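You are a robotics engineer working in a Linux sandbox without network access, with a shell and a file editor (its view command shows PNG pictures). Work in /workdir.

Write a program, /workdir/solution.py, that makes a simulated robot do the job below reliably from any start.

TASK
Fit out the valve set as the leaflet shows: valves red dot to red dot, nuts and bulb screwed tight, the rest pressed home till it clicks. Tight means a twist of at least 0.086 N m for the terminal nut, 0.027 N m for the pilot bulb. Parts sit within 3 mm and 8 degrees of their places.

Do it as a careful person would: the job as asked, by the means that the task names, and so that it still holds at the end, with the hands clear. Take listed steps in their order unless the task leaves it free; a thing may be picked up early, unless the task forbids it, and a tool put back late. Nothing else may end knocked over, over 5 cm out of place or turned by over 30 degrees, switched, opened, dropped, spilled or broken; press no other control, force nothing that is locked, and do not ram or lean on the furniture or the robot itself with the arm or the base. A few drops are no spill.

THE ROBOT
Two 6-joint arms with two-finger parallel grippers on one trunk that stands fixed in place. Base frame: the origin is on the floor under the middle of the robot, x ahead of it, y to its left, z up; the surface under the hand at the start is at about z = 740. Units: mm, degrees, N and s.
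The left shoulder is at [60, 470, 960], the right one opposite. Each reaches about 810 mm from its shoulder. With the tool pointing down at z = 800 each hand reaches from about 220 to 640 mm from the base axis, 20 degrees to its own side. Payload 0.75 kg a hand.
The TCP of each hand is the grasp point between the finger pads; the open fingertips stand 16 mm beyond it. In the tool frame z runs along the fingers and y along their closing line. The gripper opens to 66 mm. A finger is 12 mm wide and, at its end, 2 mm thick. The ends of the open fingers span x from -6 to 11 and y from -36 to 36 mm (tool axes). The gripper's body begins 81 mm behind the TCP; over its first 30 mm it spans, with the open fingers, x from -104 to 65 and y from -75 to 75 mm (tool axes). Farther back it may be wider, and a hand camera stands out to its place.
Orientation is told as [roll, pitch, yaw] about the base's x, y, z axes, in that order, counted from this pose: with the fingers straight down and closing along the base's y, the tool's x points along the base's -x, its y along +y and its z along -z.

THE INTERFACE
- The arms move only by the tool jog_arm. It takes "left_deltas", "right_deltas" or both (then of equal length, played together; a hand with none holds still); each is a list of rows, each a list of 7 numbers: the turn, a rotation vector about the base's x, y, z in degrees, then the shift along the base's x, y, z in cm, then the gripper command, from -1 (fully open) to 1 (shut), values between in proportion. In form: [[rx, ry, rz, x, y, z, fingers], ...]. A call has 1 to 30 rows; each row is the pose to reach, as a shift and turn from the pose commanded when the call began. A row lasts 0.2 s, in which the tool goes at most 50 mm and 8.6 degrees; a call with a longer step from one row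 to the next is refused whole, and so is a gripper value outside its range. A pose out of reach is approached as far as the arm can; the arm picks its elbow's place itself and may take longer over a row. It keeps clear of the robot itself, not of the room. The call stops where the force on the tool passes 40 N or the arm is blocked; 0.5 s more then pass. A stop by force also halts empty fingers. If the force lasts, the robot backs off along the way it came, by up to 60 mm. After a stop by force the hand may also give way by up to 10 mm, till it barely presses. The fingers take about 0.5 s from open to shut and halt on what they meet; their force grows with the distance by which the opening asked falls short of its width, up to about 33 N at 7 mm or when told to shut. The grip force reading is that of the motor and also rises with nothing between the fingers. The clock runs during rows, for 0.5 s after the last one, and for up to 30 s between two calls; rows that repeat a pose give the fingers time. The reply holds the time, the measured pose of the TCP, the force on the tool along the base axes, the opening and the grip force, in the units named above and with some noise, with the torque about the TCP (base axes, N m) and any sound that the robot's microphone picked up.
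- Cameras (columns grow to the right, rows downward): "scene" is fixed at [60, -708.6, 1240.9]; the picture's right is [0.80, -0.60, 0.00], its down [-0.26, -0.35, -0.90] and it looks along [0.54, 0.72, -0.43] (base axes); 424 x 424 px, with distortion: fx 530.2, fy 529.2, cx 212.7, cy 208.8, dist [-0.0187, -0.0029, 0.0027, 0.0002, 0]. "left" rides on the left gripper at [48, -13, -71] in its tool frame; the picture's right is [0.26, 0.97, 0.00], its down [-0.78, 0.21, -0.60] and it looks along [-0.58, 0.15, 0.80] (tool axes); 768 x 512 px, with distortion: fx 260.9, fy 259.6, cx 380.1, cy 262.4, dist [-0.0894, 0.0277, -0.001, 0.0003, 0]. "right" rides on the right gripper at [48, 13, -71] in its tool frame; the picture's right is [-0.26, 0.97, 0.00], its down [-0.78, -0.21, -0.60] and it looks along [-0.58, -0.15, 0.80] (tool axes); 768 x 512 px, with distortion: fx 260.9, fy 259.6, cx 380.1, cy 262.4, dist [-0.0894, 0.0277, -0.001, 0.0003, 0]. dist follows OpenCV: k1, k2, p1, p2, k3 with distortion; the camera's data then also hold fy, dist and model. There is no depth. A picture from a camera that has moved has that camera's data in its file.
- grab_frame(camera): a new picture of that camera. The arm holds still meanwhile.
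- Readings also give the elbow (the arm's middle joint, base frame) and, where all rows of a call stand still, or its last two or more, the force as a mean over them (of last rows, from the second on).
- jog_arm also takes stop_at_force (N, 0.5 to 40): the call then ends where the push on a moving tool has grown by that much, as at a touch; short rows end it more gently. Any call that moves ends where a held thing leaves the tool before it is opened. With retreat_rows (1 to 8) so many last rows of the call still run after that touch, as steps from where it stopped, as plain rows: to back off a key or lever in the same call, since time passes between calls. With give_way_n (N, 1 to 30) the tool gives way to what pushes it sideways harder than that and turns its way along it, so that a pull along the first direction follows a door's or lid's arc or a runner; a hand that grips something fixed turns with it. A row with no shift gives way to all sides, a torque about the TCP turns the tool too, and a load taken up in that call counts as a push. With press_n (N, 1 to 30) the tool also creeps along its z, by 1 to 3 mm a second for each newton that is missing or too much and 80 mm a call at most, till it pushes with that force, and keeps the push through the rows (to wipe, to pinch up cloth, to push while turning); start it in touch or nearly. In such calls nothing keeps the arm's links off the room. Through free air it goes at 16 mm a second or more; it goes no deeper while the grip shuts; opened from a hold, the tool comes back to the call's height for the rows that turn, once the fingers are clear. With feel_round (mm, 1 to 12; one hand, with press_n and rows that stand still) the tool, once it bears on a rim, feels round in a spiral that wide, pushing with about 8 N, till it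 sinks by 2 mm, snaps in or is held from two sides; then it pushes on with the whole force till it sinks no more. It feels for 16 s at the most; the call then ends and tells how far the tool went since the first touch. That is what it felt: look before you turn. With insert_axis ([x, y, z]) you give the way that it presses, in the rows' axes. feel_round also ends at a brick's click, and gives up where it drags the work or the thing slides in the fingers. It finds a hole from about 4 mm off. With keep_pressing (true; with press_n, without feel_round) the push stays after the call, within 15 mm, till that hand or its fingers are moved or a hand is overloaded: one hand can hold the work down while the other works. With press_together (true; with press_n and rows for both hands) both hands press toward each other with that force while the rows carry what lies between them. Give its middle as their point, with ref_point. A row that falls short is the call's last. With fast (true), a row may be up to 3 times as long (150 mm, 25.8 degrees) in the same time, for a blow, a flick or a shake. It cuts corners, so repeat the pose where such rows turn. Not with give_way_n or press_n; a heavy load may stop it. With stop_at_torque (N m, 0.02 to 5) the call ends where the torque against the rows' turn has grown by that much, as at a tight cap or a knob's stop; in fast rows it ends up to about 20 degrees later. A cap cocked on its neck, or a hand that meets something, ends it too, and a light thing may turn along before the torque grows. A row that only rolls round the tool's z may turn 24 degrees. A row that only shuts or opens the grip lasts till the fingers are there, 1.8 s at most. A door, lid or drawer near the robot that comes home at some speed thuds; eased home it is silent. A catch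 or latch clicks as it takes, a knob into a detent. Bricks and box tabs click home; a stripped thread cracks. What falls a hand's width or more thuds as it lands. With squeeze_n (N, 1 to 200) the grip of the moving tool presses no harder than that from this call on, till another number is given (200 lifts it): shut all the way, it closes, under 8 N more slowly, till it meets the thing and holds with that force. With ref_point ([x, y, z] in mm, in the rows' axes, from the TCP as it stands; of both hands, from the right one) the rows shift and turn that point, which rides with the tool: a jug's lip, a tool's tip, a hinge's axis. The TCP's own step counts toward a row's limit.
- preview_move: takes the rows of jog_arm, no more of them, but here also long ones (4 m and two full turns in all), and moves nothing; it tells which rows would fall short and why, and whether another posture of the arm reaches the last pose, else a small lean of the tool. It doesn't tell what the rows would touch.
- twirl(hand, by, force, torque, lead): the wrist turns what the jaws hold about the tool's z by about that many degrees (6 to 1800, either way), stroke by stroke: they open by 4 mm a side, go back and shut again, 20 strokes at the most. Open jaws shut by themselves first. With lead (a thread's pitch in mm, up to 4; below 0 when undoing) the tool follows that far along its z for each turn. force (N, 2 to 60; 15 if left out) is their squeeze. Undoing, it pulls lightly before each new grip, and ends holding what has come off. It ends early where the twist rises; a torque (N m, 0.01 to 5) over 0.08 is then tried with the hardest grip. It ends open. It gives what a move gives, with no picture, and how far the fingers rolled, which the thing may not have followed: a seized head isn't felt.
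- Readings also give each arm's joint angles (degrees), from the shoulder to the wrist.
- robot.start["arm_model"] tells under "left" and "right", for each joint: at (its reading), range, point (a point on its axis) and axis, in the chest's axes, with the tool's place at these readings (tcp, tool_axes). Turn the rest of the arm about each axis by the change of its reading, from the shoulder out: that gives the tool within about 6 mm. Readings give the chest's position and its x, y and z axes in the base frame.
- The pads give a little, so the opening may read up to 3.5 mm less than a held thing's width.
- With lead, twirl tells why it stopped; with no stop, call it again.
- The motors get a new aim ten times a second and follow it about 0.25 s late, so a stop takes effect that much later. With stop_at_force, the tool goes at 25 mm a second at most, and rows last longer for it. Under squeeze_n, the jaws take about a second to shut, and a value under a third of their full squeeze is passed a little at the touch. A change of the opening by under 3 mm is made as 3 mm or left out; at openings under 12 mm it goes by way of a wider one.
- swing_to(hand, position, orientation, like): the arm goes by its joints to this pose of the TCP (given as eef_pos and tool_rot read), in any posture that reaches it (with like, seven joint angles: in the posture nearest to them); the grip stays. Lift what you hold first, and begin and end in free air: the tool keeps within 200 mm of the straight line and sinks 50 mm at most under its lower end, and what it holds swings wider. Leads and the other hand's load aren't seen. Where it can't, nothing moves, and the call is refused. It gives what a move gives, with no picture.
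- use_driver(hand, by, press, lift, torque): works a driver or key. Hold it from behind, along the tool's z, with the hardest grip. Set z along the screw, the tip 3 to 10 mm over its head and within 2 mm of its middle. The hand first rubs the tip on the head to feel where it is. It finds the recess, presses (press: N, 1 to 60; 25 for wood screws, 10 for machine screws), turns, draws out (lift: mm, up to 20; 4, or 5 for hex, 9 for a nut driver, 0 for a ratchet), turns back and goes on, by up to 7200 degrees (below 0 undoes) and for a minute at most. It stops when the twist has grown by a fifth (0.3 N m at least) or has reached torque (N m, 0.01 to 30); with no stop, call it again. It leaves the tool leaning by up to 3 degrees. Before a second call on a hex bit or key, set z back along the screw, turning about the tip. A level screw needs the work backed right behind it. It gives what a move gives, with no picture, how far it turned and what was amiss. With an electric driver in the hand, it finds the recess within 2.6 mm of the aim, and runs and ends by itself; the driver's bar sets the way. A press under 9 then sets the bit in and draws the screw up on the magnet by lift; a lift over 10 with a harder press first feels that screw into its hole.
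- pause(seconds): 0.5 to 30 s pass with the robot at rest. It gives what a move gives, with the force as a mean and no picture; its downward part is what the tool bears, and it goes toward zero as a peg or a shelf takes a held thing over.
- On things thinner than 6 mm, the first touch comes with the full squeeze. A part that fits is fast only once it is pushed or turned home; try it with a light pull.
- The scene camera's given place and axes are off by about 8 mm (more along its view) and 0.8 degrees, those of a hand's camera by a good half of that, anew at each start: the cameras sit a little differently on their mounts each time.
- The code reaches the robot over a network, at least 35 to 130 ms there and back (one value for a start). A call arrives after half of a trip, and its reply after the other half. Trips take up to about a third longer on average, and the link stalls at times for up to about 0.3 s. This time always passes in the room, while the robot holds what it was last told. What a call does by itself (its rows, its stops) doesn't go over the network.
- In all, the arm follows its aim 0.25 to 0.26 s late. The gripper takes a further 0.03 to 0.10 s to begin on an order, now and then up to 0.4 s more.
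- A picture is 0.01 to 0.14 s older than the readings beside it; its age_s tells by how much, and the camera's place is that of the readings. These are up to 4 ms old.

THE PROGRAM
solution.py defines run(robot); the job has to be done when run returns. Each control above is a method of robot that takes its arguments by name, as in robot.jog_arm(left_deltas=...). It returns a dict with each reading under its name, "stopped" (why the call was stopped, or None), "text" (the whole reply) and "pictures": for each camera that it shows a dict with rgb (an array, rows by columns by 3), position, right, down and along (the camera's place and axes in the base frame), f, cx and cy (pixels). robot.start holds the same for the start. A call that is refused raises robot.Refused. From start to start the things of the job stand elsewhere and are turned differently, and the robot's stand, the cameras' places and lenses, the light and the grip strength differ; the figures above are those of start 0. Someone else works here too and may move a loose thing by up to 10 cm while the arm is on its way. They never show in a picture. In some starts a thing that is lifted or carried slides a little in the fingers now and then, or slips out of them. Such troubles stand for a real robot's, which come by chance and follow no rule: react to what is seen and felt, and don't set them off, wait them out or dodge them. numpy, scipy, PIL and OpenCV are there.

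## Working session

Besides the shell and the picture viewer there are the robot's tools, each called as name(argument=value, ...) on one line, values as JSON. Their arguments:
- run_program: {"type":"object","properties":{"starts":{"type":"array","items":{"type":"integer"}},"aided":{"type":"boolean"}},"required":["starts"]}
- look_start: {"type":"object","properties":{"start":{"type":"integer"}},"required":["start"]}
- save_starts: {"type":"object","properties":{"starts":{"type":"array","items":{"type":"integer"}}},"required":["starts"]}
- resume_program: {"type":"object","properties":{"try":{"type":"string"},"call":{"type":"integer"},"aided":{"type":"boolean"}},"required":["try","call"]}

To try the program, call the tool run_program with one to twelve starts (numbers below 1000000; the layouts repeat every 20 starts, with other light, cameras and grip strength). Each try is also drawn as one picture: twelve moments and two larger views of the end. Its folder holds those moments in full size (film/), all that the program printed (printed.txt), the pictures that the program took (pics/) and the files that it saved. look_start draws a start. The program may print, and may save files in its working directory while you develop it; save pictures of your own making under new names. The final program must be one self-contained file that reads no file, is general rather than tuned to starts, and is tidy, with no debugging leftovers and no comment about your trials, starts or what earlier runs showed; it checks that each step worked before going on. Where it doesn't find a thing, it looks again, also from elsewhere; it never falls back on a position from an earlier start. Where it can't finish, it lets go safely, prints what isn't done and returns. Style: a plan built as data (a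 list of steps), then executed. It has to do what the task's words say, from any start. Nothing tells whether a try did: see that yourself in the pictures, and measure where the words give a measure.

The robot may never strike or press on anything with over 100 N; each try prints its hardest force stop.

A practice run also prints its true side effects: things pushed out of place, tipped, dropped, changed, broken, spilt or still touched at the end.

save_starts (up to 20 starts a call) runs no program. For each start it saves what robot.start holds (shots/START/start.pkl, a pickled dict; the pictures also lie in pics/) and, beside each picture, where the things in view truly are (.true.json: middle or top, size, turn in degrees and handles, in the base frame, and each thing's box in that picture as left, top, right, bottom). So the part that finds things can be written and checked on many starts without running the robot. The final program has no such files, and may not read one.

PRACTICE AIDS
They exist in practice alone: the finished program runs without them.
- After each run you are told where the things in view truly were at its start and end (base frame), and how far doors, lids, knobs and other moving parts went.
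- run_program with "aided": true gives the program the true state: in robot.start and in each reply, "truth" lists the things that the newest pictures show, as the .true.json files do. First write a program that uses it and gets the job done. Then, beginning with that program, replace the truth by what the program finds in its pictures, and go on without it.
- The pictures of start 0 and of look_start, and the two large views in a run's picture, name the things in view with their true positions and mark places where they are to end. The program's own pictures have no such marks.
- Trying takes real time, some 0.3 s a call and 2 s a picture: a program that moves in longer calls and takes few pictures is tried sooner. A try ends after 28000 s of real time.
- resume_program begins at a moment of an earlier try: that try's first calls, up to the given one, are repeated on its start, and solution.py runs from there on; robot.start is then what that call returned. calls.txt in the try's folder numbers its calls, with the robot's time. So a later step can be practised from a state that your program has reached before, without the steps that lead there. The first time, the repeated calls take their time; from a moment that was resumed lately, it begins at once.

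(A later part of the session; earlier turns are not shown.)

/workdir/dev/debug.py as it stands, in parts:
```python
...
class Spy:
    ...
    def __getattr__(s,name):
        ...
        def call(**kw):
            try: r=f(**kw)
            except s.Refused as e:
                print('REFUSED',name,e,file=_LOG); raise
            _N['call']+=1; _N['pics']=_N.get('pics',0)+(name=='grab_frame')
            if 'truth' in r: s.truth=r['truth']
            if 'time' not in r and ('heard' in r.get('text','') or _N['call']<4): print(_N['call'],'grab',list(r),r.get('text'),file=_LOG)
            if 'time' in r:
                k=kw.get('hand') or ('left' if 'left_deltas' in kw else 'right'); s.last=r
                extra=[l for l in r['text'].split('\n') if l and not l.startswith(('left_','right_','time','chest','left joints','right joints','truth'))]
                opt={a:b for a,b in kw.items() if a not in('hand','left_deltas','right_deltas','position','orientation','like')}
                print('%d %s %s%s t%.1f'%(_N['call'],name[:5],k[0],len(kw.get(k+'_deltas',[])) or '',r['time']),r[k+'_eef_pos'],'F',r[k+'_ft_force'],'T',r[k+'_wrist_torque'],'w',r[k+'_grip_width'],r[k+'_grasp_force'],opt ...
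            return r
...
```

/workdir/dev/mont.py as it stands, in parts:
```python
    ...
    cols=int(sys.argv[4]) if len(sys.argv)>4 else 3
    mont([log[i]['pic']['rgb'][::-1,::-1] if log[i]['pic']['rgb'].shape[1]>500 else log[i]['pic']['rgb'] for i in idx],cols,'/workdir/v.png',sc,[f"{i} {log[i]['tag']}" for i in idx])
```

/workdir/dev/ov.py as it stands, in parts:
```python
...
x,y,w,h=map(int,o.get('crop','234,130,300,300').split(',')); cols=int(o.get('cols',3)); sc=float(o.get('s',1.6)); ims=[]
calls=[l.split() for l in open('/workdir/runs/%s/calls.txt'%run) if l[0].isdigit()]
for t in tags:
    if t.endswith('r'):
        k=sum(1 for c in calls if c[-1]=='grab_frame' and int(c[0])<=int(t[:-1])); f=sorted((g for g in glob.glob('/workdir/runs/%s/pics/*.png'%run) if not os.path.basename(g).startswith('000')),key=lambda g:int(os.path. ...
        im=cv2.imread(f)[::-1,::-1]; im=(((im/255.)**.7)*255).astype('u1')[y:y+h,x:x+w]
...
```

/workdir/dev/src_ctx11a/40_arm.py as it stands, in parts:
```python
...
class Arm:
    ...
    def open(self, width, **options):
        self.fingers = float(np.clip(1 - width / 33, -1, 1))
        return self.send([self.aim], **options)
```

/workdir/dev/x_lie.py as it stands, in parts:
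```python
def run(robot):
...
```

```bash
cd /workdir; for s in 722 704 705 709 710; do echo == $s; grep -E "FOUND|\] grasp|via table|met noth|missed|FOOT -1.5|SEATED" runs/040_start$s/log.txt | sed -n '5,$p' | cut -c1-130 | head -$([ $s = 710 ] && echo 22 || echo 4); done; cat > dev/callpics.py <<'E'
import cv2,numpy as np,glob,os,sys
# callpics.py run:call ...
def pic(run,call):
    calls=[l.split() for l in open('/workdir/runs/%s/calls.txt'%run) if l[0].isdigit()]
    k=sum(1 for c in calls if c[-1]=='grab_frame' and int(c[0])<=call)
    f=sorted((g for g in glob.glob('/workdir/runs/%s/pics/*.png'%run) if not os.path.basename(g).startswith('000')),key=lambda g:int(os.path.basename(g).split('_')[0]))[k-1]
    im=cv2.imread(f)[::-1,::-1][80:440,150:630].copy(); cv2.putText(im,'%s %d'%(run[-3:],call),(3,14),0,.5,(0,255,255)); return im
ims=[pic(a.split(':')[0],int(a.split(':')[1])) for a in sys.argv[1:]]
while len(ims)%3: ims.append(ims[0]*0)
cv2.imwrite('/workdir/v.png',np.vstack([np.hstack(ims[k:k+3]) for k in range(0,len(ims),3)]))
E
python dev/callpics.py 040_start722:69 040_start704:112 040_start705:70 040_start709:66 040_start710:166 040_start710:174
```

```text
== 722
  [77] FOUND pilot bulb 20.27 board [ 500.43 -424.97  755.08] tilt 86.92 moved 0.16
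  [85] FOUND pilot bulb 20.58 board [ 500.82 -425.15  755.08] tilt 86.91 moved 0.32
  [93] FOUND pilot bulb 20.46 board [ 500.58 -424.86  754.99] tilt 86.62 moved 0.33
  [101] FOUND pilot bulb 21.15 board [ 500.44 -424.84  754.93] tilt 86.41 moved 0.11
== 704
  [71] via table right 20.87
  [89] FOOT -1.50 [0.96 1.   0.08] probe [0. 0.] drift [-0.49  0.2   0.  ]
  [92] grasp right 7.07 -32.00 0
  [107] FOUND pilot bulb 14.98 None [325.64  -6.52 748.58] tilt 88.81 moved 1.96
== 705
  [78] FOUND pilot bulb 16.03 board [ 463.75 -223.76  747.76] tilt 89.30 moved 0.48
  [86] FOUND pilot bulb 16.11 board [ 463.72 -221.99  747.5 ] tilt 88.37 moved 1.89
  [94] FOUND pilot bulb 17.17 board [ 463.95 -222.05  747.33] tilt 87.77 moved 0.29
  [102] FOUND pilot bulb 16.66 board [ 463.73 -221.9   747.22] tilt 87.38 moved 0.23
== 709
  [74] FOUND pilot bulb 15.73 board [ 498.55 -284.73  756.4 ] tilt 88.00 moved 0.27
  [82] FOUND pilot bulb 15.49 board [ 497.89 -286.96  756.18] tilt 87.25 moved 2.41
  [90] FOUND pilot bulb 15.31 board [ 497.7  -287.03  756.4 ] tilt 87.78 moved 0.41
  [98] FOUND pilot bulb 15.47 board [ 498.42 -284.5   756.5 ] tilt 88.27 moved 2.63
== 710
  [105] via table right 22.34
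  [124] FOOT -1.50 [0.49 0.45 0.85] probe [0. 0.] drift [-0.68  0.76  0.  ]
  [127] grasp right 8.03 -36.00 0
  [166] SEATED [ 1.18 -0.58 -4.35  0.81  3.01  0.01]
  [174] FOUND pilot bulb 18.17 case [ 538.58 -115.64  799.36] tilt 88.86 moved 29.08
  [182] FOUND pilot bulb 21.61 case [ 495.8  -110.04  798.93] tilt 86.77 moved 43.16
  [190] FOUND pilot bulb 22.63 case [ 495.93 -109.97  798.85] tilt 86.93 moved 0.21
  [198] FOUND pilot bulb 23.53 case [ 496.51 -109.94  797.57] tilt 85.64 moved 1.46
  [206] FOUND pilot bulb 22.51 case [ 496.82 -110.17  797.08] tilt 85.18 moved 0.56
  [214] FOUND pilot bulb 22.06 case [ 497.19 -109.96  796.56] tilt 85.11 moved 0.70
  [222] FOUND pilot bulb 23.91 case [ 497.31 -110.25  796.38] tilt 84.90 moved 0.26
  [230] FOUND pilot bulb 23.41 case [ 497.53 -110.13  796.08] tilt 84.79 moved 0.41
```

View /workdir/v.png

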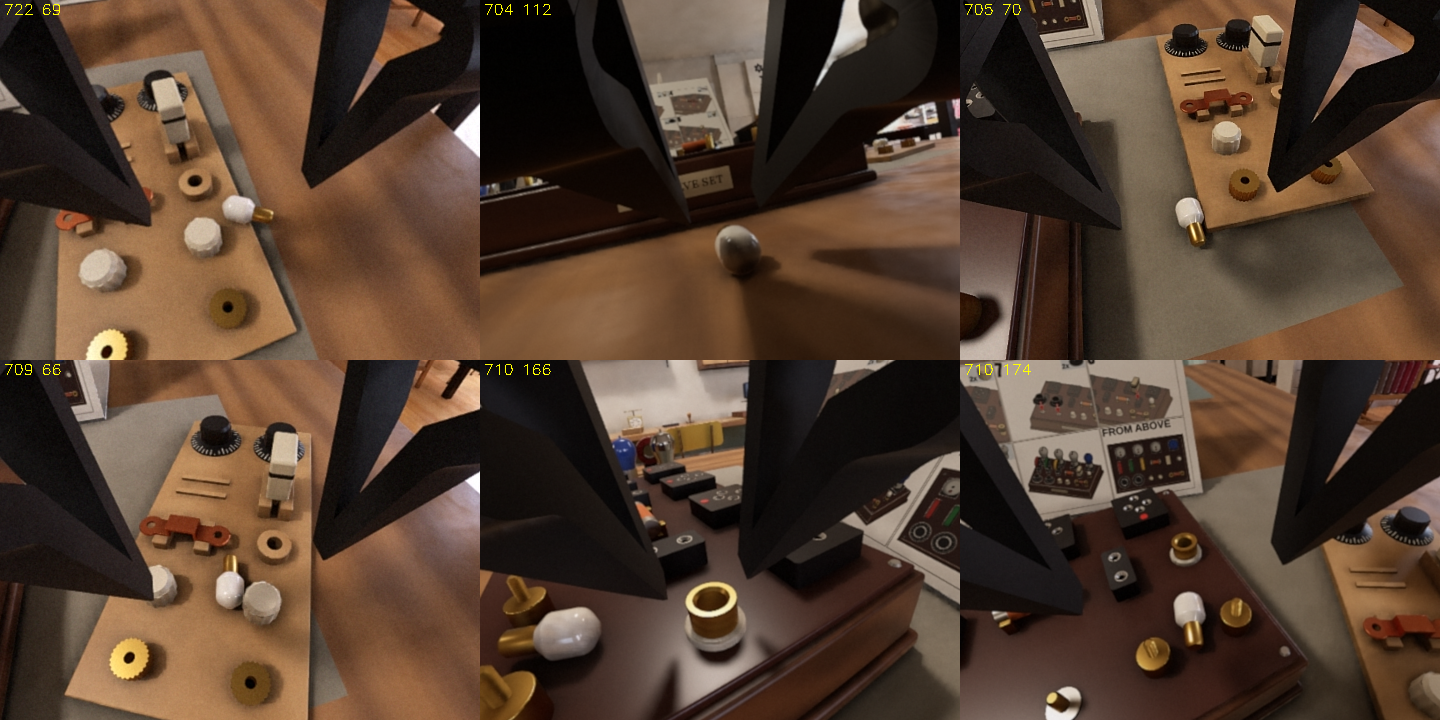

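```bash
cd /workdir; ls; wc -l src/*; ls dev | head -80; ls runs | tail -15
```

```text
dev
m1.png
m2.png
pics
runs
shots
solution.py
src
start0
top.log
v.png
v2.png
v_007.png
v_016.png
   106 src/00_head.py
   209 src/10_shape.py
   216 src/20_picture.py
   161 src/30_models.py
   192 src/40_arm.py
   213 src/50_world.py
   213 src/60_planner.py
   163 src/70_hands.py
   178 src/75_seeker.py
   379 src/80_fitter.py
    87 src/90_plan.py
  2117 total
ba.py
ba2.json
ba2.py
board1.pkl
brief.sh
build.py
callpics.py
case1.pkl
case2.pkl
case3.pkl
debug.py
depthstat.py
err1.pkl
feet.py
final_a.py
final_b.py
finds.py
geo.py
jaw1.pkl
jaw2.pkl
kin.py
kin0.py
lastpics.py
lib.py
lib2.py
lib3.py
models.py
mont.py
odd.sh
ov.py
plot.py
pushes.py
rack1.pkl
rect.py
sights.py
src_ctx10
src_ctx11a
src_ctx4
src_ctx5
src_ctx6
src_ctx7
src_ctx8
steps.sh
sub.py
t024.txt
t028.txt
t1.py
t10.py
t11.py
t12.py
t13.py
t14.py
t15.py
t16.py
t17.py
t18.py
t19.py
t2.py
t20.py
t21.py
t22.py
t23.py
t24.py
t25.py
t26.py
t3.py
t30.py
t31.py
t32.py
t4.py
t40.py
t41.py
t41.txt
t42.py
t43.py
t44.py
t5.py
t6.py
t7.py
t8.py
033_start722
034_start707
035_start707
039_start704
039_start705
039_start707
039_start709
039_start710
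039_start722
040_start704
040_start705
040_start707
040_start709
040_start710
040_start722
```

```bash
cd /workdir; cat src/00_head.py src/40_arm.py src/50_world.py
```

```text
"""Fits out the valve set in the leaflet's order.

PLAN, at the end of this file, lists the steps; Fitter carries them out. The hand cameras find
the case, the board, the rack and each part by fitting solid models to the edges in a picture.
Each part is picked up, seen in the fingers, lowered by feel and then pressed till it clicks
or screwed till it is tight. After a trouble the part is looked for and the step begun again.
"""
import functools
import itertools
from dataclasses import dataclass, field, replace

import cv2
import numpy as np
from scipy.spatial import ConvexHull
from scipy.spatial.transform import Rotation

cv2.setNumThreads(1)

# ----------------------------------------------------------------------------------------
# Poses: 4 x 4 matrices in mm. A twist is (shift in mm, rotation vector in degrees).
# ----------------------------------------------------------------------------------------
RAD = np.pi / 180
UP = np.array([0.0, 0.0, 1.0])
TABLE = 740.0


def turn(vector):
    return cv2.Rodrigues(np.asarray(vector, float) * RAD)[0]


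def turn_of(matrix):
    return Rotation.from_matrix(matrix).as_rotvec(degrees=True)


def rx(angle):
    return turn((angle, 0, 0))


def ry(angle):
    return turn((0, angle, 0))


def rz(angle):
    return turn((0, 0, angle))


def pose(place=(0, 0, 0), axes=None):
    result = np.eye(4)
    result[:3, 3] = place
    if axes is not None:
        result[:3, :3] = axes
    return result


def inverse(a):
    return pose(-a[:3, :3].T @ a[:3, 3], a[:3, :3].T)


def carry(a, points):
    return np.asarray(points) @ a[:3, :3].T + a[:3, 3]


def twisted(a, twist):
    """The pose a, moved by a twist in its own axes."""
    return a @ pose(twist[:3], turn(twist[3:]))


def twist_between(a, b):
    step = inverse(a) @ b
    return np.r_[step[:3, 3], turn_of(step[:3, :3])]


def skew(v):
    return np.array([[0, -v[2], v[1]], [v[2], 0, -v[0]], [-v[1], v[0], 0]])


def adjoint(a):
    """Takes a twist in the frame a to the same motion told in a's parent frame."""
    axes = a[:3, :3]
    return np.block([[axes, skew(a[:3, 3]) @ axes * RAD], [np.zeros((3, 3)), axes]])


def shifted(a, shift):
    return pose(shift) @ a


def norm(v):
    return float(np.linalg.norm(v))


def unit(v):
    return v / np.maximum(np.linalg.norm(v, axis=-1, keepdims=True), 1e-9)


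def wrap(angle, period=360.0):
    return (angle + period / 2) % period - period / 2


def heading(v):
    return np.arctan2(v[1], v[0]) / RAD


def angle_between(a, b):
    return np.arccos(np.clip(unit(a) @ unit(b), -1, 1)) / RAD


# ----------------------------------------------------------------------------------------
# The arms, as their readings tell them
# ----------------------------------------------------------------------------------------
DOWN = np.diag([-1.0, 1.0, -1.0])
UPPER_ARM, FOREARM, HAND = np.array([59.55, 0, 300]), 300.0, 199.75
CAMERA = np.array([48.1, -12.7, -70.8])                      # on the left gripper, in the tool's frame
JOINT_RANGE = np.array([[-165, -100, 10, -165, -100, -160], [165, 69.5, 172, 165, 120, 162]])
STIFFNESS = np.array([75, 260, 260, 75, 80, 11]) * RAD       # N m for a degree between aim and joint


class Trouble(Exception):
    """A step did not go as it should."""


class BadGrip(Trouble):
    """The part cannot be fitted the way it is held."""


SETBACKS = (Trouble, ValueError, cv2.error)                  # also a fit that breaks down on a poor picture


def rolled_near(q, near, limit):
    """A straight wrist lets the forearm's roll stand in for the hand's: keeps it within limit of that in near."""
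    excess = q[3] - np.clip(q[3], near[3] - limit, near[3] + limit)
    return q + np.array([0, 0, 0, -excess, 0, excess]) * (abs(q[4]) < 8)


class Arm:
    def __init__(self, robot, side, sounds):
        self.robot, self.side, self.sounds = robot, side, sounds
        self.sign = 1 if side == 'left' else -1
        self.shoulder = np.array([60.0, 470.0 * self.sign, 960.0])
        self.senses = np.array([-1, 1, 1, -1, 1, -1]) if side == 'left' else np.ones(6)
        self.read(robot.start)
        seen = inverse(self.told) @ Picture(robot.start['pictures'][side]).told
        self.mount = self.told_mount = pose(CAMERA * [1, self.sign, 1], seen[:3, :3])
        self.aim, self.offsets = self.joints, []
        self.fingers, self.held = 1 - self.width / 33, None

    def chain(self, q):
        """The tool's pose at these joint angles, with each joint's axis and a point on it."""
        upper = rz(q[0]) @ ry(q[1])
        fore = upper @ ry(q[2])
        rolled = fore @ rz(q[3])
        axes = rolled @ ry(q[4]) @ rz(q[5])
        elbow = self.shoulder + upper @ UPPER_ARM
        wrist = elbow + fore[:, 2] * FOREARM
        return (pose(wrist + axes[:, 2] * HAND, axes),
                np.array([UP, upper[:, 1], upper[:, 1], fore[:, 2], rolled[:, 1], axes[:, 2]]),
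                np.array([self.shoulder, self.shoulder, elbow, wrist, wrist, wrist]))

    def forward(self, q):
        return self.chain(q)[0]

    def jacobian(self, q, point):
        """The shift of a point on the tool and the tool's turn (base axes) for a degree of each joint."""
        _, axes, pivots = self.chain(q)
        return np.c_[np.cross(axes, point - pivots) * RAD, axes].T

    def stretch(self, tool):
        return norm(tool[:3, 3] - HAND * tool[:3, 2] - self.shoulder)

    def solve(self, tool, near):
        """The joint angles for a pose, elbow up, with the wrist posture that is nearer to near."""
        wrist = tool[:3, 3] - HAND * tool[:3, 2] - self.shoulder
        upper, length = norm(UPPER_ARM), norm(wrist)
        crank = np.arctan2(UPPER_ARM[0], UPPER_ARM[2]) / RAD
        cosines = [(upper ** 2 + length ** 2 - FOREARM ** 2) / (2 * upper * length),
                   (length ** 2 - upper ** 2 - FOREARM ** 2) / (2 * upper * FOREARM)]
        lift, bend = np.arccos(np.clip(cosines, -1, 1)) / RAD
        q = np.array([heading(wrist), angle_between(wrist, UP) - lift - crank, bend + crank, 0, 0, 0])
        rest = (rz(q[0]) @ ry(q[1] + q[2])).T @ tool[:3, :3]
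        q[3:] = heading(rest[:, 2]), angle_between(rest[:, 2], UP), heading((-rest[2, 0], rest[2, 1]))
        both = wrap(np.array([q, q * [1, 1, 1, 1, -1, 1] + [0, 0, 0, 180, 0, 180]]))
        return both[abs(both - near).sum(1).argmin()]

    def read(self, reply):
        get = lambda name: np.array(reply[f'{self.side}_{name}'], float)
        self.joints = get('joint angles')[[0, 1, 3, 4, 5, 6]] * self.senses
        self.width, self.force = float(get('grip_width')), get('ft_force')
        self.torque = get('wrist_torque')
        self.settle_reading(pose(get('eef_pos'),
                                 Rotation.from_euler('xyz', get('tool_rot'), degrees=True).as_matrix() @ DOWN))

    def settle_reading(self, told):
        """Brings the rounded joint angles into line with the told pose."""
        own = self.forward(self.joints)
        slope = self.jacobian(self.joints, own[:3, 3])
        miss = np.r_[told[:3, 3] - own[:3, 3], turn_of(told[:3, :3] @ own[:3, :3].T)]
        self.joints = self.joints + np.linalg.solve(slope.T @ slope + 0.5 * np.eye(6), slope.T @ miss)
        self.told = self.forward(self.joints)

    def listen(self, reply):
        self.sounds += [line for line in reply.get('text', '').lower().splitlines() if line.startswith('heard')]
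        return reply

    def take_picture(self):
        """A picture tells the arm's pose more finely than a reply does, but with a steady offset."""
        picture = Picture(self.listen(self.robot.grab_frame(camera=self.side))['pictures'][self.side])
        tool = picture.told @ inverse(self.told_mount)
        self.offsets.append((self.told - tool)[:3, 3])
        self.settle_reading(shifted(tool, np.median(self.offsets, axis=0)))
        return picture

    def order(self, control, aim, **arguments):
        """Gives an order that ends at aim and takes in the reply; returns why the arm stopped, if it did."""
        try:
            reply = self.listen(control(**arguments))
        except self.robot.Refused as refusal:
            raise Trouble(f'the {self.side} arm refused a move: {refusal}') from refusal
        self.read(reply)
        self.aim = self.joints - self.lag(self.joints, 0) if reply['stopped'] else rolled_near(aim, self.joints, 4)
        if self.held and self.width < 0.55 * self.held.kind.width:
            part, self.held = self.held, None
            raise Trouble(f'the {part.name} has left the fingers')
        return reply['stopped']

    def send(self, aims, **options):
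        """Plays one row for each set of joint aims; returns why the arm stopped, if it did."""
        for first in range(0, len(aims), 30):
            start, rows = self.forward(self.aim), []
            for aim in aims[first:first + 30]:
                tool = self.forward(aim)
                rows.append([*turn_of(tool[:3, :3] @ start[:3, :3].T).tolist(),
                             *((tool - start)[:3, 3] / 10).tolist(), float(self.fingers)])
            stopped = self.order(self.robot.jog_arm, aim, **{self.side + '_deltas': rows}, **options)
            if stopped:
                return stopped

    def swing(self, q):
        """Goes by the joints, which also makes the aim known exactly; where that is refused, goes by rows."""
        aim = q - self.lag(q, np.sign(q - self.joints) * (abs(q - self.joints) > 2))
        tool = self.forward(aim)
        angles = Rotation.from_matrix(tool[:3, :3] @ DOWN).as_euler('xyz', degrees=True)
        try:
            return self.order(self.robot.swing_to, aim, hand=self.side, position=tool[:3, 3].tolist(),
                              orientation=angles.tolist(), like=np.insert(aim * self.senses, 2, 0).tolist())
        except Trouble as trouble:
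            if not trouble.__cause__:
                raise
        return self.trace(np.linspace(self.joints, q, 2 + int(abs(q - self.joints).max() / 4))[1:])

    def lag(self, q, way):
        """Where the joints come to rest, counted from their aim, after moving that way (-1, 0 or 1)."""
        tool = self.forward(q)
        lever = norm((carry(tool, (0, 0, -100)) - self.shoulder)[:2]) / 500
        sag = np.array([0, 1.22 * lever, 0.57, 0, 0.03, 0])
        return sag - way * np.array([0.27, 0.32 + 0.45 * lever, 0.33, 0.08, 0.08, 0.22])

    def trace(self, path, push=0.0, rest=2):
        """Moves the joints themselves along a path, aiming beyond it by what they will trail; may push down."""
        ends = [self.lag(self.joints, way) for way in (1, -1)]
        way = np.clip((ends[1] + ends[0] - 2 * (self.joints - self.aim)) / (ends[1] - ends[0]), -1, 1)
        before, aims = self.joints, []
        for q in path:
            share = np.clip((q - before) / 0.15, -1, 1)
            way = way + abs(share) * (np.sign(share) - way)
            before = np.where(abs(share) == 1, q, before)
            aims.append(q - self.lag(q, way) + self.yielding(q, (0, 0, 0), -push * UP))
        return self.send(self.spaced(aims) + aims[-1:] * rest)

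    def spaced(self, aims):
        """The same way in steps that are short enough for a row."""
        result, ahead = [self.aim], list(aims)[::-1]
        while ahead:
            step = twist_between(self.forward(result[-1]), self.forward(ahead[-1]))
            if norm(step[:3]) < 42 and norm(step[3:]) < 7.8:
                result.append(ahead.pop())
            else:
                ahead.append((result[-1] + ahead[-1]) / 2)
        return result[1:]

    def yielding(self, q, point, force):
        """How far beyond q the joints are to aim for that point of the tool to exert this force."""
        return force @ self.jacobian(q, carry(self.forward(q), point))[:3] / RAD / 1000 / STIFFNESS

    def bear_down(self, q, point, force):
        aim = q - self.lag(q, np.array([0, 1, 0, 0, 0, 0])) + self.yielding(q, point, force)
        return self.send(self.spaced([(self.aim + aim) / 2, aim, aim]))

    def relax(self):
        """Aims the joints at where they are, so that the hand stays put when it lets go."""
        aim = self.joints - self.lag(self.joints, 0)
        return self.send(self.spaced([(self.aim + aim) / 2, aim]))

    def twist_about(self, point):
        """The torque on the tool about the upright through a point, in N m."""
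        return self.torque[2] + np.cross(self.told[:3, 3] - point, self.force)[2] / 1000

    def open(self, width, **options):
        self.fingers = float(np.clip(1 - width / 33, -1, 1))
        return self.send([self.aim], **options)
# ----------------------------------------------------------------------------------------
# Where things truly are. One Kalman filter holds the arms' reading errors and the places
# of the case, the board and the rack; each part rides on one of these or on a hand.
# ----------------------------------------------------------------------------------------
ARM_DOUBT = np.r_[0.5, 0.5, 0.5, 1.5, 1.5, 3.5, [3.0] * 3, [1.0] * 3, [0.3] * 3, [0.3] * 3, [0.12] * 3]
LOCAL = slice(15, 21)
# How far a hand camera may sit from its told place, in its own axes: in all, and from the nearest of the shifts.
MOUNT_DOUBTS = ((3.5, 3.5, 7, 0.4, 0.4, 0.4), (2, 2, 3, 0.3, 0.3, 0.3))
MOUNT_SHIFTS = list(itertools.product((-6, 0, 6), (-6, 0, 6), range(-21, 22, 7)))


@dataclass(eq=False)
class Thing:
    name: str
    shape: Shape
    parent: object = None
    at: np.ndarray = field(default_factory=pose)
    kind: object = None
    home: bool = False                  # clicked in or screwed tight
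    stuck: bool = False                 # in its socket, but it would not go home
    lost: bool = False                  # not where it is thought to be
    searches: int = 0
    mirages: list = field(default_factory=list)     # places where it seemed to be, but was not


def sweep(picture, camera, shape, at, radius, yaws, pitch=1.4, keep=6):
    """Slides and turns a shape over the table in a view from straight above; the likeliest (merit, pose) pairs."""
    middle, size = at[:3, 3], norm(shape.solids[:, :3].max(0) - shape.solids[:, :3].min(0)) / 2 + 40
    count = 2 * int((radius + size + 30) / pitch)
    view = pose(camera[:3, 3], np.diag([1.0, -1.0, -1.0]))
    focus = (camera[2, 3] - middle[2]) / pitch
    centre = count / 2 - carry(inverse(view), middle)[:2] / pitch
    rays = np.dstack([(np.indices((count, count)).T - centre) / focus, np.ones((count, count))]).astype('f4')
    pixels = picture.project(rays @ (view[:3, :3].T @ camera[:3, :3]).astype('f4'))
    top = Picture(dict(rgb=picture.sample(pixels).astype('u1'), f=focus, cx=centre[0], cy=centre[1],
                       position=view[:3, 3], right=view[:3, 0], down=view[:3, 1], along=view[:3, 2]))
    maps = top.edge_maps() * picture.shows(pixels, 8)[::2, ::2]
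    steps = np.arange(-radius, radius + 1, 2.2 * pitch, dtype='f4')
    found = []
    for yaw in yaws:
        turned = pose(middle, rz(yaw) @ at[:3, :3])
        outline = Outline(top, shape, inverse(view) @ turned, [], -UP, spacing=5.0)
        use = np.arange(0, outline.count, outline.count // 200 + 1)
        scale = focus / 2 / carry(outline.at, outline.points[use])[:, 2:]
        x, y = (np.clip(outline.pixels[use, k, None] / 2 + 0.25 + sign * scale * steps, 0, count // 2 - 1).astype(int)
                for k, sign in ((0, 1), (1, -1)))
        plane = np.round(np.arctan2(*outline.normal[use].T[::-1]) / np.pi * 8).astype(int) % 8
        merit = np.zeros((len(steps), len(steps)), 'f4')
        for k, weight in enumerate(outline.weight[use] / outline.weight[use].sum()):
            merit += weight * maps[plane[k]][y[k]][:, x[k]]
        peaks = np.argwhere(merit == cv2.dilate(merit, np.ones((5, 5), 'u1')))
        for row, column in peaks[np.argsort(-merit[tuple(peaks.T)])[:keep]]:
            found.append((merit[row, column], shifted(turned, (steps[column], steps[row], 0))))
    return sorted(found, key=lambda pair: -pair[0])[:keep]


class World:
    def __init__(self, robot, stands, parts):
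        self.stands, self.parts, self.sounds = stands, parts, []
        self.arms = {side: Arm(robot, side, self.sounds) for side in ('left', 'right')}
        self.slots, self.last_look, doubts = {}, {}, []
        for owner in [*self.arms.values(), *stands.values()]:
            doubt = ARM_DOUBT if isinstance(owner, Arm) else [100, 100, 0.5, 30]
            self.slots[owner] = np.arange(len(doubts), len(doubts) + len(doubt))
            doubts += list(doubt)
        self.state, self.variance = np.zeros(len(doubts)), np.diag(np.square(doubts))
        self.mount_fits = {arm: [] for arm in self.arms.values()}
        for side, arm in self.arms.items():
            self.calibrate(arm, Picture(robot.start['pictures'][side]))

    def clicked(self):
        return any('snap' in sound or 'click' in sound for sound in self.sounds)

    def tool(self, arm, q=None, state=None):
        """The tool's true pose at the joint readings q."""
        errors = (self.state if state is None else state)[self.slots[arm]]
        q = arm.joints if q is None else q
        return twisted(shifted(arm.forward(q + errors[:6]), errors[6:9]), errors[9:15] + errors[LOCAL])

    def joints(self, arm, tool, near=None):
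        """The joint readings at which the tool truly has this pose."""
        errors = self.state[self.slots[arm]]
        plain = shifted(tool, -errors[6:9]) @ inverse(twisted(pose(), errors[9:15] + errors[LOCAL]))
        return arm.solve(plain, arm.joints if near is None else near) - errors[:6]

    def camera(self, arm, state=None):
        return self.tool(arm, state=state) @ arm.mount

    def pose(self, thing, state=None):
        if isinstance(thing, Arm):
            return self.tool(thing, state=state)
        if thing in self.slots:
            x, y, z, yaw = (self.state if state is None else state)[self.slots[thing]]
            return pose(thing.at[:3, 3] + (x, y, z), rz(yaw) @ thing.at[:3, :3])
        return thing.at if thing.parent is None else self.pose(thing.parent, state) @ thing.at

    def attach(self, part, parent, at=None):
        """Lets a part, at that pose in the base frame, ride on another parent."""
        at = self.pose(part) if at is None else at
        part.parent, part.at = parent, at if parent is None else inverse(self.pose(parent)) @ at

    def laden(self, stand, without=None):
        riders = [(part.shape, part.at) for part in self.parts.values() if part.parent is stand and part is not without]
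        return Shape.joined([(stand.shape, pose())] + riders)

    def others(self, arm, *left_out):
        """All that may hide or lie behind something, in the frame of the arm's camera."""
        into = inverse(self.camera(arm))
        things = [*self.stands.values(), *self.parts.values()]
        return [(jaws_shape(round(arm.width, 1)), inverse(arm.mount))] + [
            (thing.shape, into @ self.pose(thing)) for thing in things
            if thing not in left_out and thing.parent not in left_out]

    def look(self, arm):
        """A new picture; the part of the arm's error that goes with its posture fades as it moves."""
        picture, local = arm.take_picture(), self.slots[arm][LOCAL]
        kept = 0.93 * np.exp(-norm(arm.joints - self.last_look.get(arm, arm.joints)) / 30)
        self.state[local] *= kept
        self.variance[local] *= kept
        self.variance[:, local] *= kept
        self.variance[local, local] += (1 - kept ** 2) * ARM_DOUBT[LOCAL] ** 2
        self.last_look[arm] = arm.joints
        return picture

    def calibrate(self, arm, picture):
        """Finds from the fingers' edges how the camera sits on its mount; tells whether it is sure."""
        prior, jaws, up = inverse(arm.told_mount), jaws_shape(round(arm.width, 1)), picture.told[2, :3]
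        spread, near = (adjoint(arm.told_mount) @ np.diag(doubts) for doubts in MOUNT_DOUBTS)
        starts = [locate(picture, jaws, pose(shift) @ prior, near, [], up, 300).at for shift in MOUNT_SHIFTS]
        fit = max((refine(picture, jaws, start, prior, spread, [], up) for start in starts), key=lambda f: f.score)
        fits = self.mount_fits[arm]
        fits.append(replace(fit, outline=None))
        best = max(fits, key=lambda f: f.score)
        use = [f for f in fits if f.score > 0.7 * best.score and norm(twist_between(best.at, f.at)) < 1.5]
        note('mount', arm.side, fit, 'score', fit.score, twist_between(arm.told_mount, inverse(fit.at)), len(use))
        weights = [f.information + np.linalg.inv(spread @ spread.T) for f in use]
        pull = sum(weight @ twist_between(best.at, f.at) for weight, f in zip(weights, use))
        arm.mount = inverse(twisted(best.at, np.linalg.solve(sum(weights), pull)))
        return best.support > 0.65 and len(use) > 1

    def _expect(self, arm, stand, state):
        """The stand's pose in the camera, and how its twist depends on the state."""
        seen = lambda s: inverse(self.camera(arm, s)) @ self.pose(stand, s)
        at, slope = seen(state), np.zeros((6, len(state)))
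        for k in np.r_[self.slots[arm], self.slots[stand]]:
            slope[:, k] = twist_between(at, seen(state + 0.01 * (np.arange(len(state)) == k))) * 100
        return at, slope

    def _learn(self, arm, stand, fit):
        state, noise = self.state, fit.noise()
        for _ in range(3):
            at, slope = self._expect(arm, stand, state)
            gain = self.variance @ slope.T @ np.linalg.inv(slope @ self.variance @ slope.T + noise)
            step = self.state + gain @ (twist_between(at, fit.at) + slope @ (state - self.state)) - state
            state = state + step
            if abs(step).max() < 0.5:
                break
        self.state, self.variance = state, self.variance - gain @ slope @ self.variance
        self.variance = (self.variance + self.variance.T) / 2

    def track(self, arm, picture, stand, without=None):
        """Fits a stand near where it is thought to be and learns from it; False if it is in view but not there."""
        at, slope = self._expect(arm, stand, self.state)
        shape, others = self.laden(stand, without), self.others(arm, stand)
        if without is not None and without.parent is stand:
            others.append((without.shape, at @ without.at))
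        slots, best, variances = self.slots[stand], None, []
        for creep in (0.12, 0.6, 4.0):
            variances.append(self.variance.copy())
            variances[-1][slots, slots] += (creep * np.array([1, 1, 0, 0.35])) ** 2
        for variance in variances[::2]:
            spread = np.linalg.cholesky(2 * slope @ variance @ slope.T + np.diag([0.5] * 3 + [0.25] * 3) ** 2)
            fit = locate(picture, shape, at, spread, others, self.camera(arm)[2, :3])
            note('track', picture, stand.name, fit, twist_between(at, fit.at))
            if fit.count < 60:
                return True
            if best is None or fit.support > best.support + 0.06:
                best = fit
            if best.support > 0.46:
                break
        if best.support < 0.28:
            return False
        miss = twist_between(at, best.at)
        for self.variance in variances:
            if miss @ np.linalg.solve(slope @ self.variance @ slope.T + best.noise(), miss) < 25:
                break
            note('creep')
        self._learn(arm, stand, best)
        return True

    def find(self, arm, picture, stand, radius, yaws):
        """Searches a picture widely for a stand, forgetting where it was; tells whether it was found."""
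        camera, shape = self.camera(arm), self.laden(stand)
        others, fits = self.others(arm, *self.stands.values()), []
        for _, at in sweep(picture, camera, shape, self.pose(stand), radius, yaws):
            at = inverse(camera) @ at
            spread = np.diag([3.5, 3.5, 0, 1.8, 1.8, 2.2])
            spread[:3, 2] = 9 * unit(inverse(at)[:3, 3])
            fit = locate(picture, shape, at, spread, others, camera[2, :3])
            fits.append(refine(picture, shape, fit.at, fit.at, spread, others, camera[2, :3]))
            if fits[-1].support > 0.55:
                break
        fit = max(fits, key=lambda f: f.support * (f.count >= 80))
        note('find', picture, stand.name, fit, [round(f.support, 2) for f in fits])
        if fit.support < 0.4 or fit.count < 80:
            return False
        at, slots = camera @ fit.at, self.slots[stand]
        stand.at = pose((*at[:2, 3], TABLE), rz(heading(at[:, 0])))
        slots = slots[[0, 1, 3]]
        self.state[slots], self.variance[slots], self.variance[:, slots] = 0, 0, 0
        self.variance[slots, slots] = 50 ** 2
        self._learn(arm, stand, fit)
        return True
```

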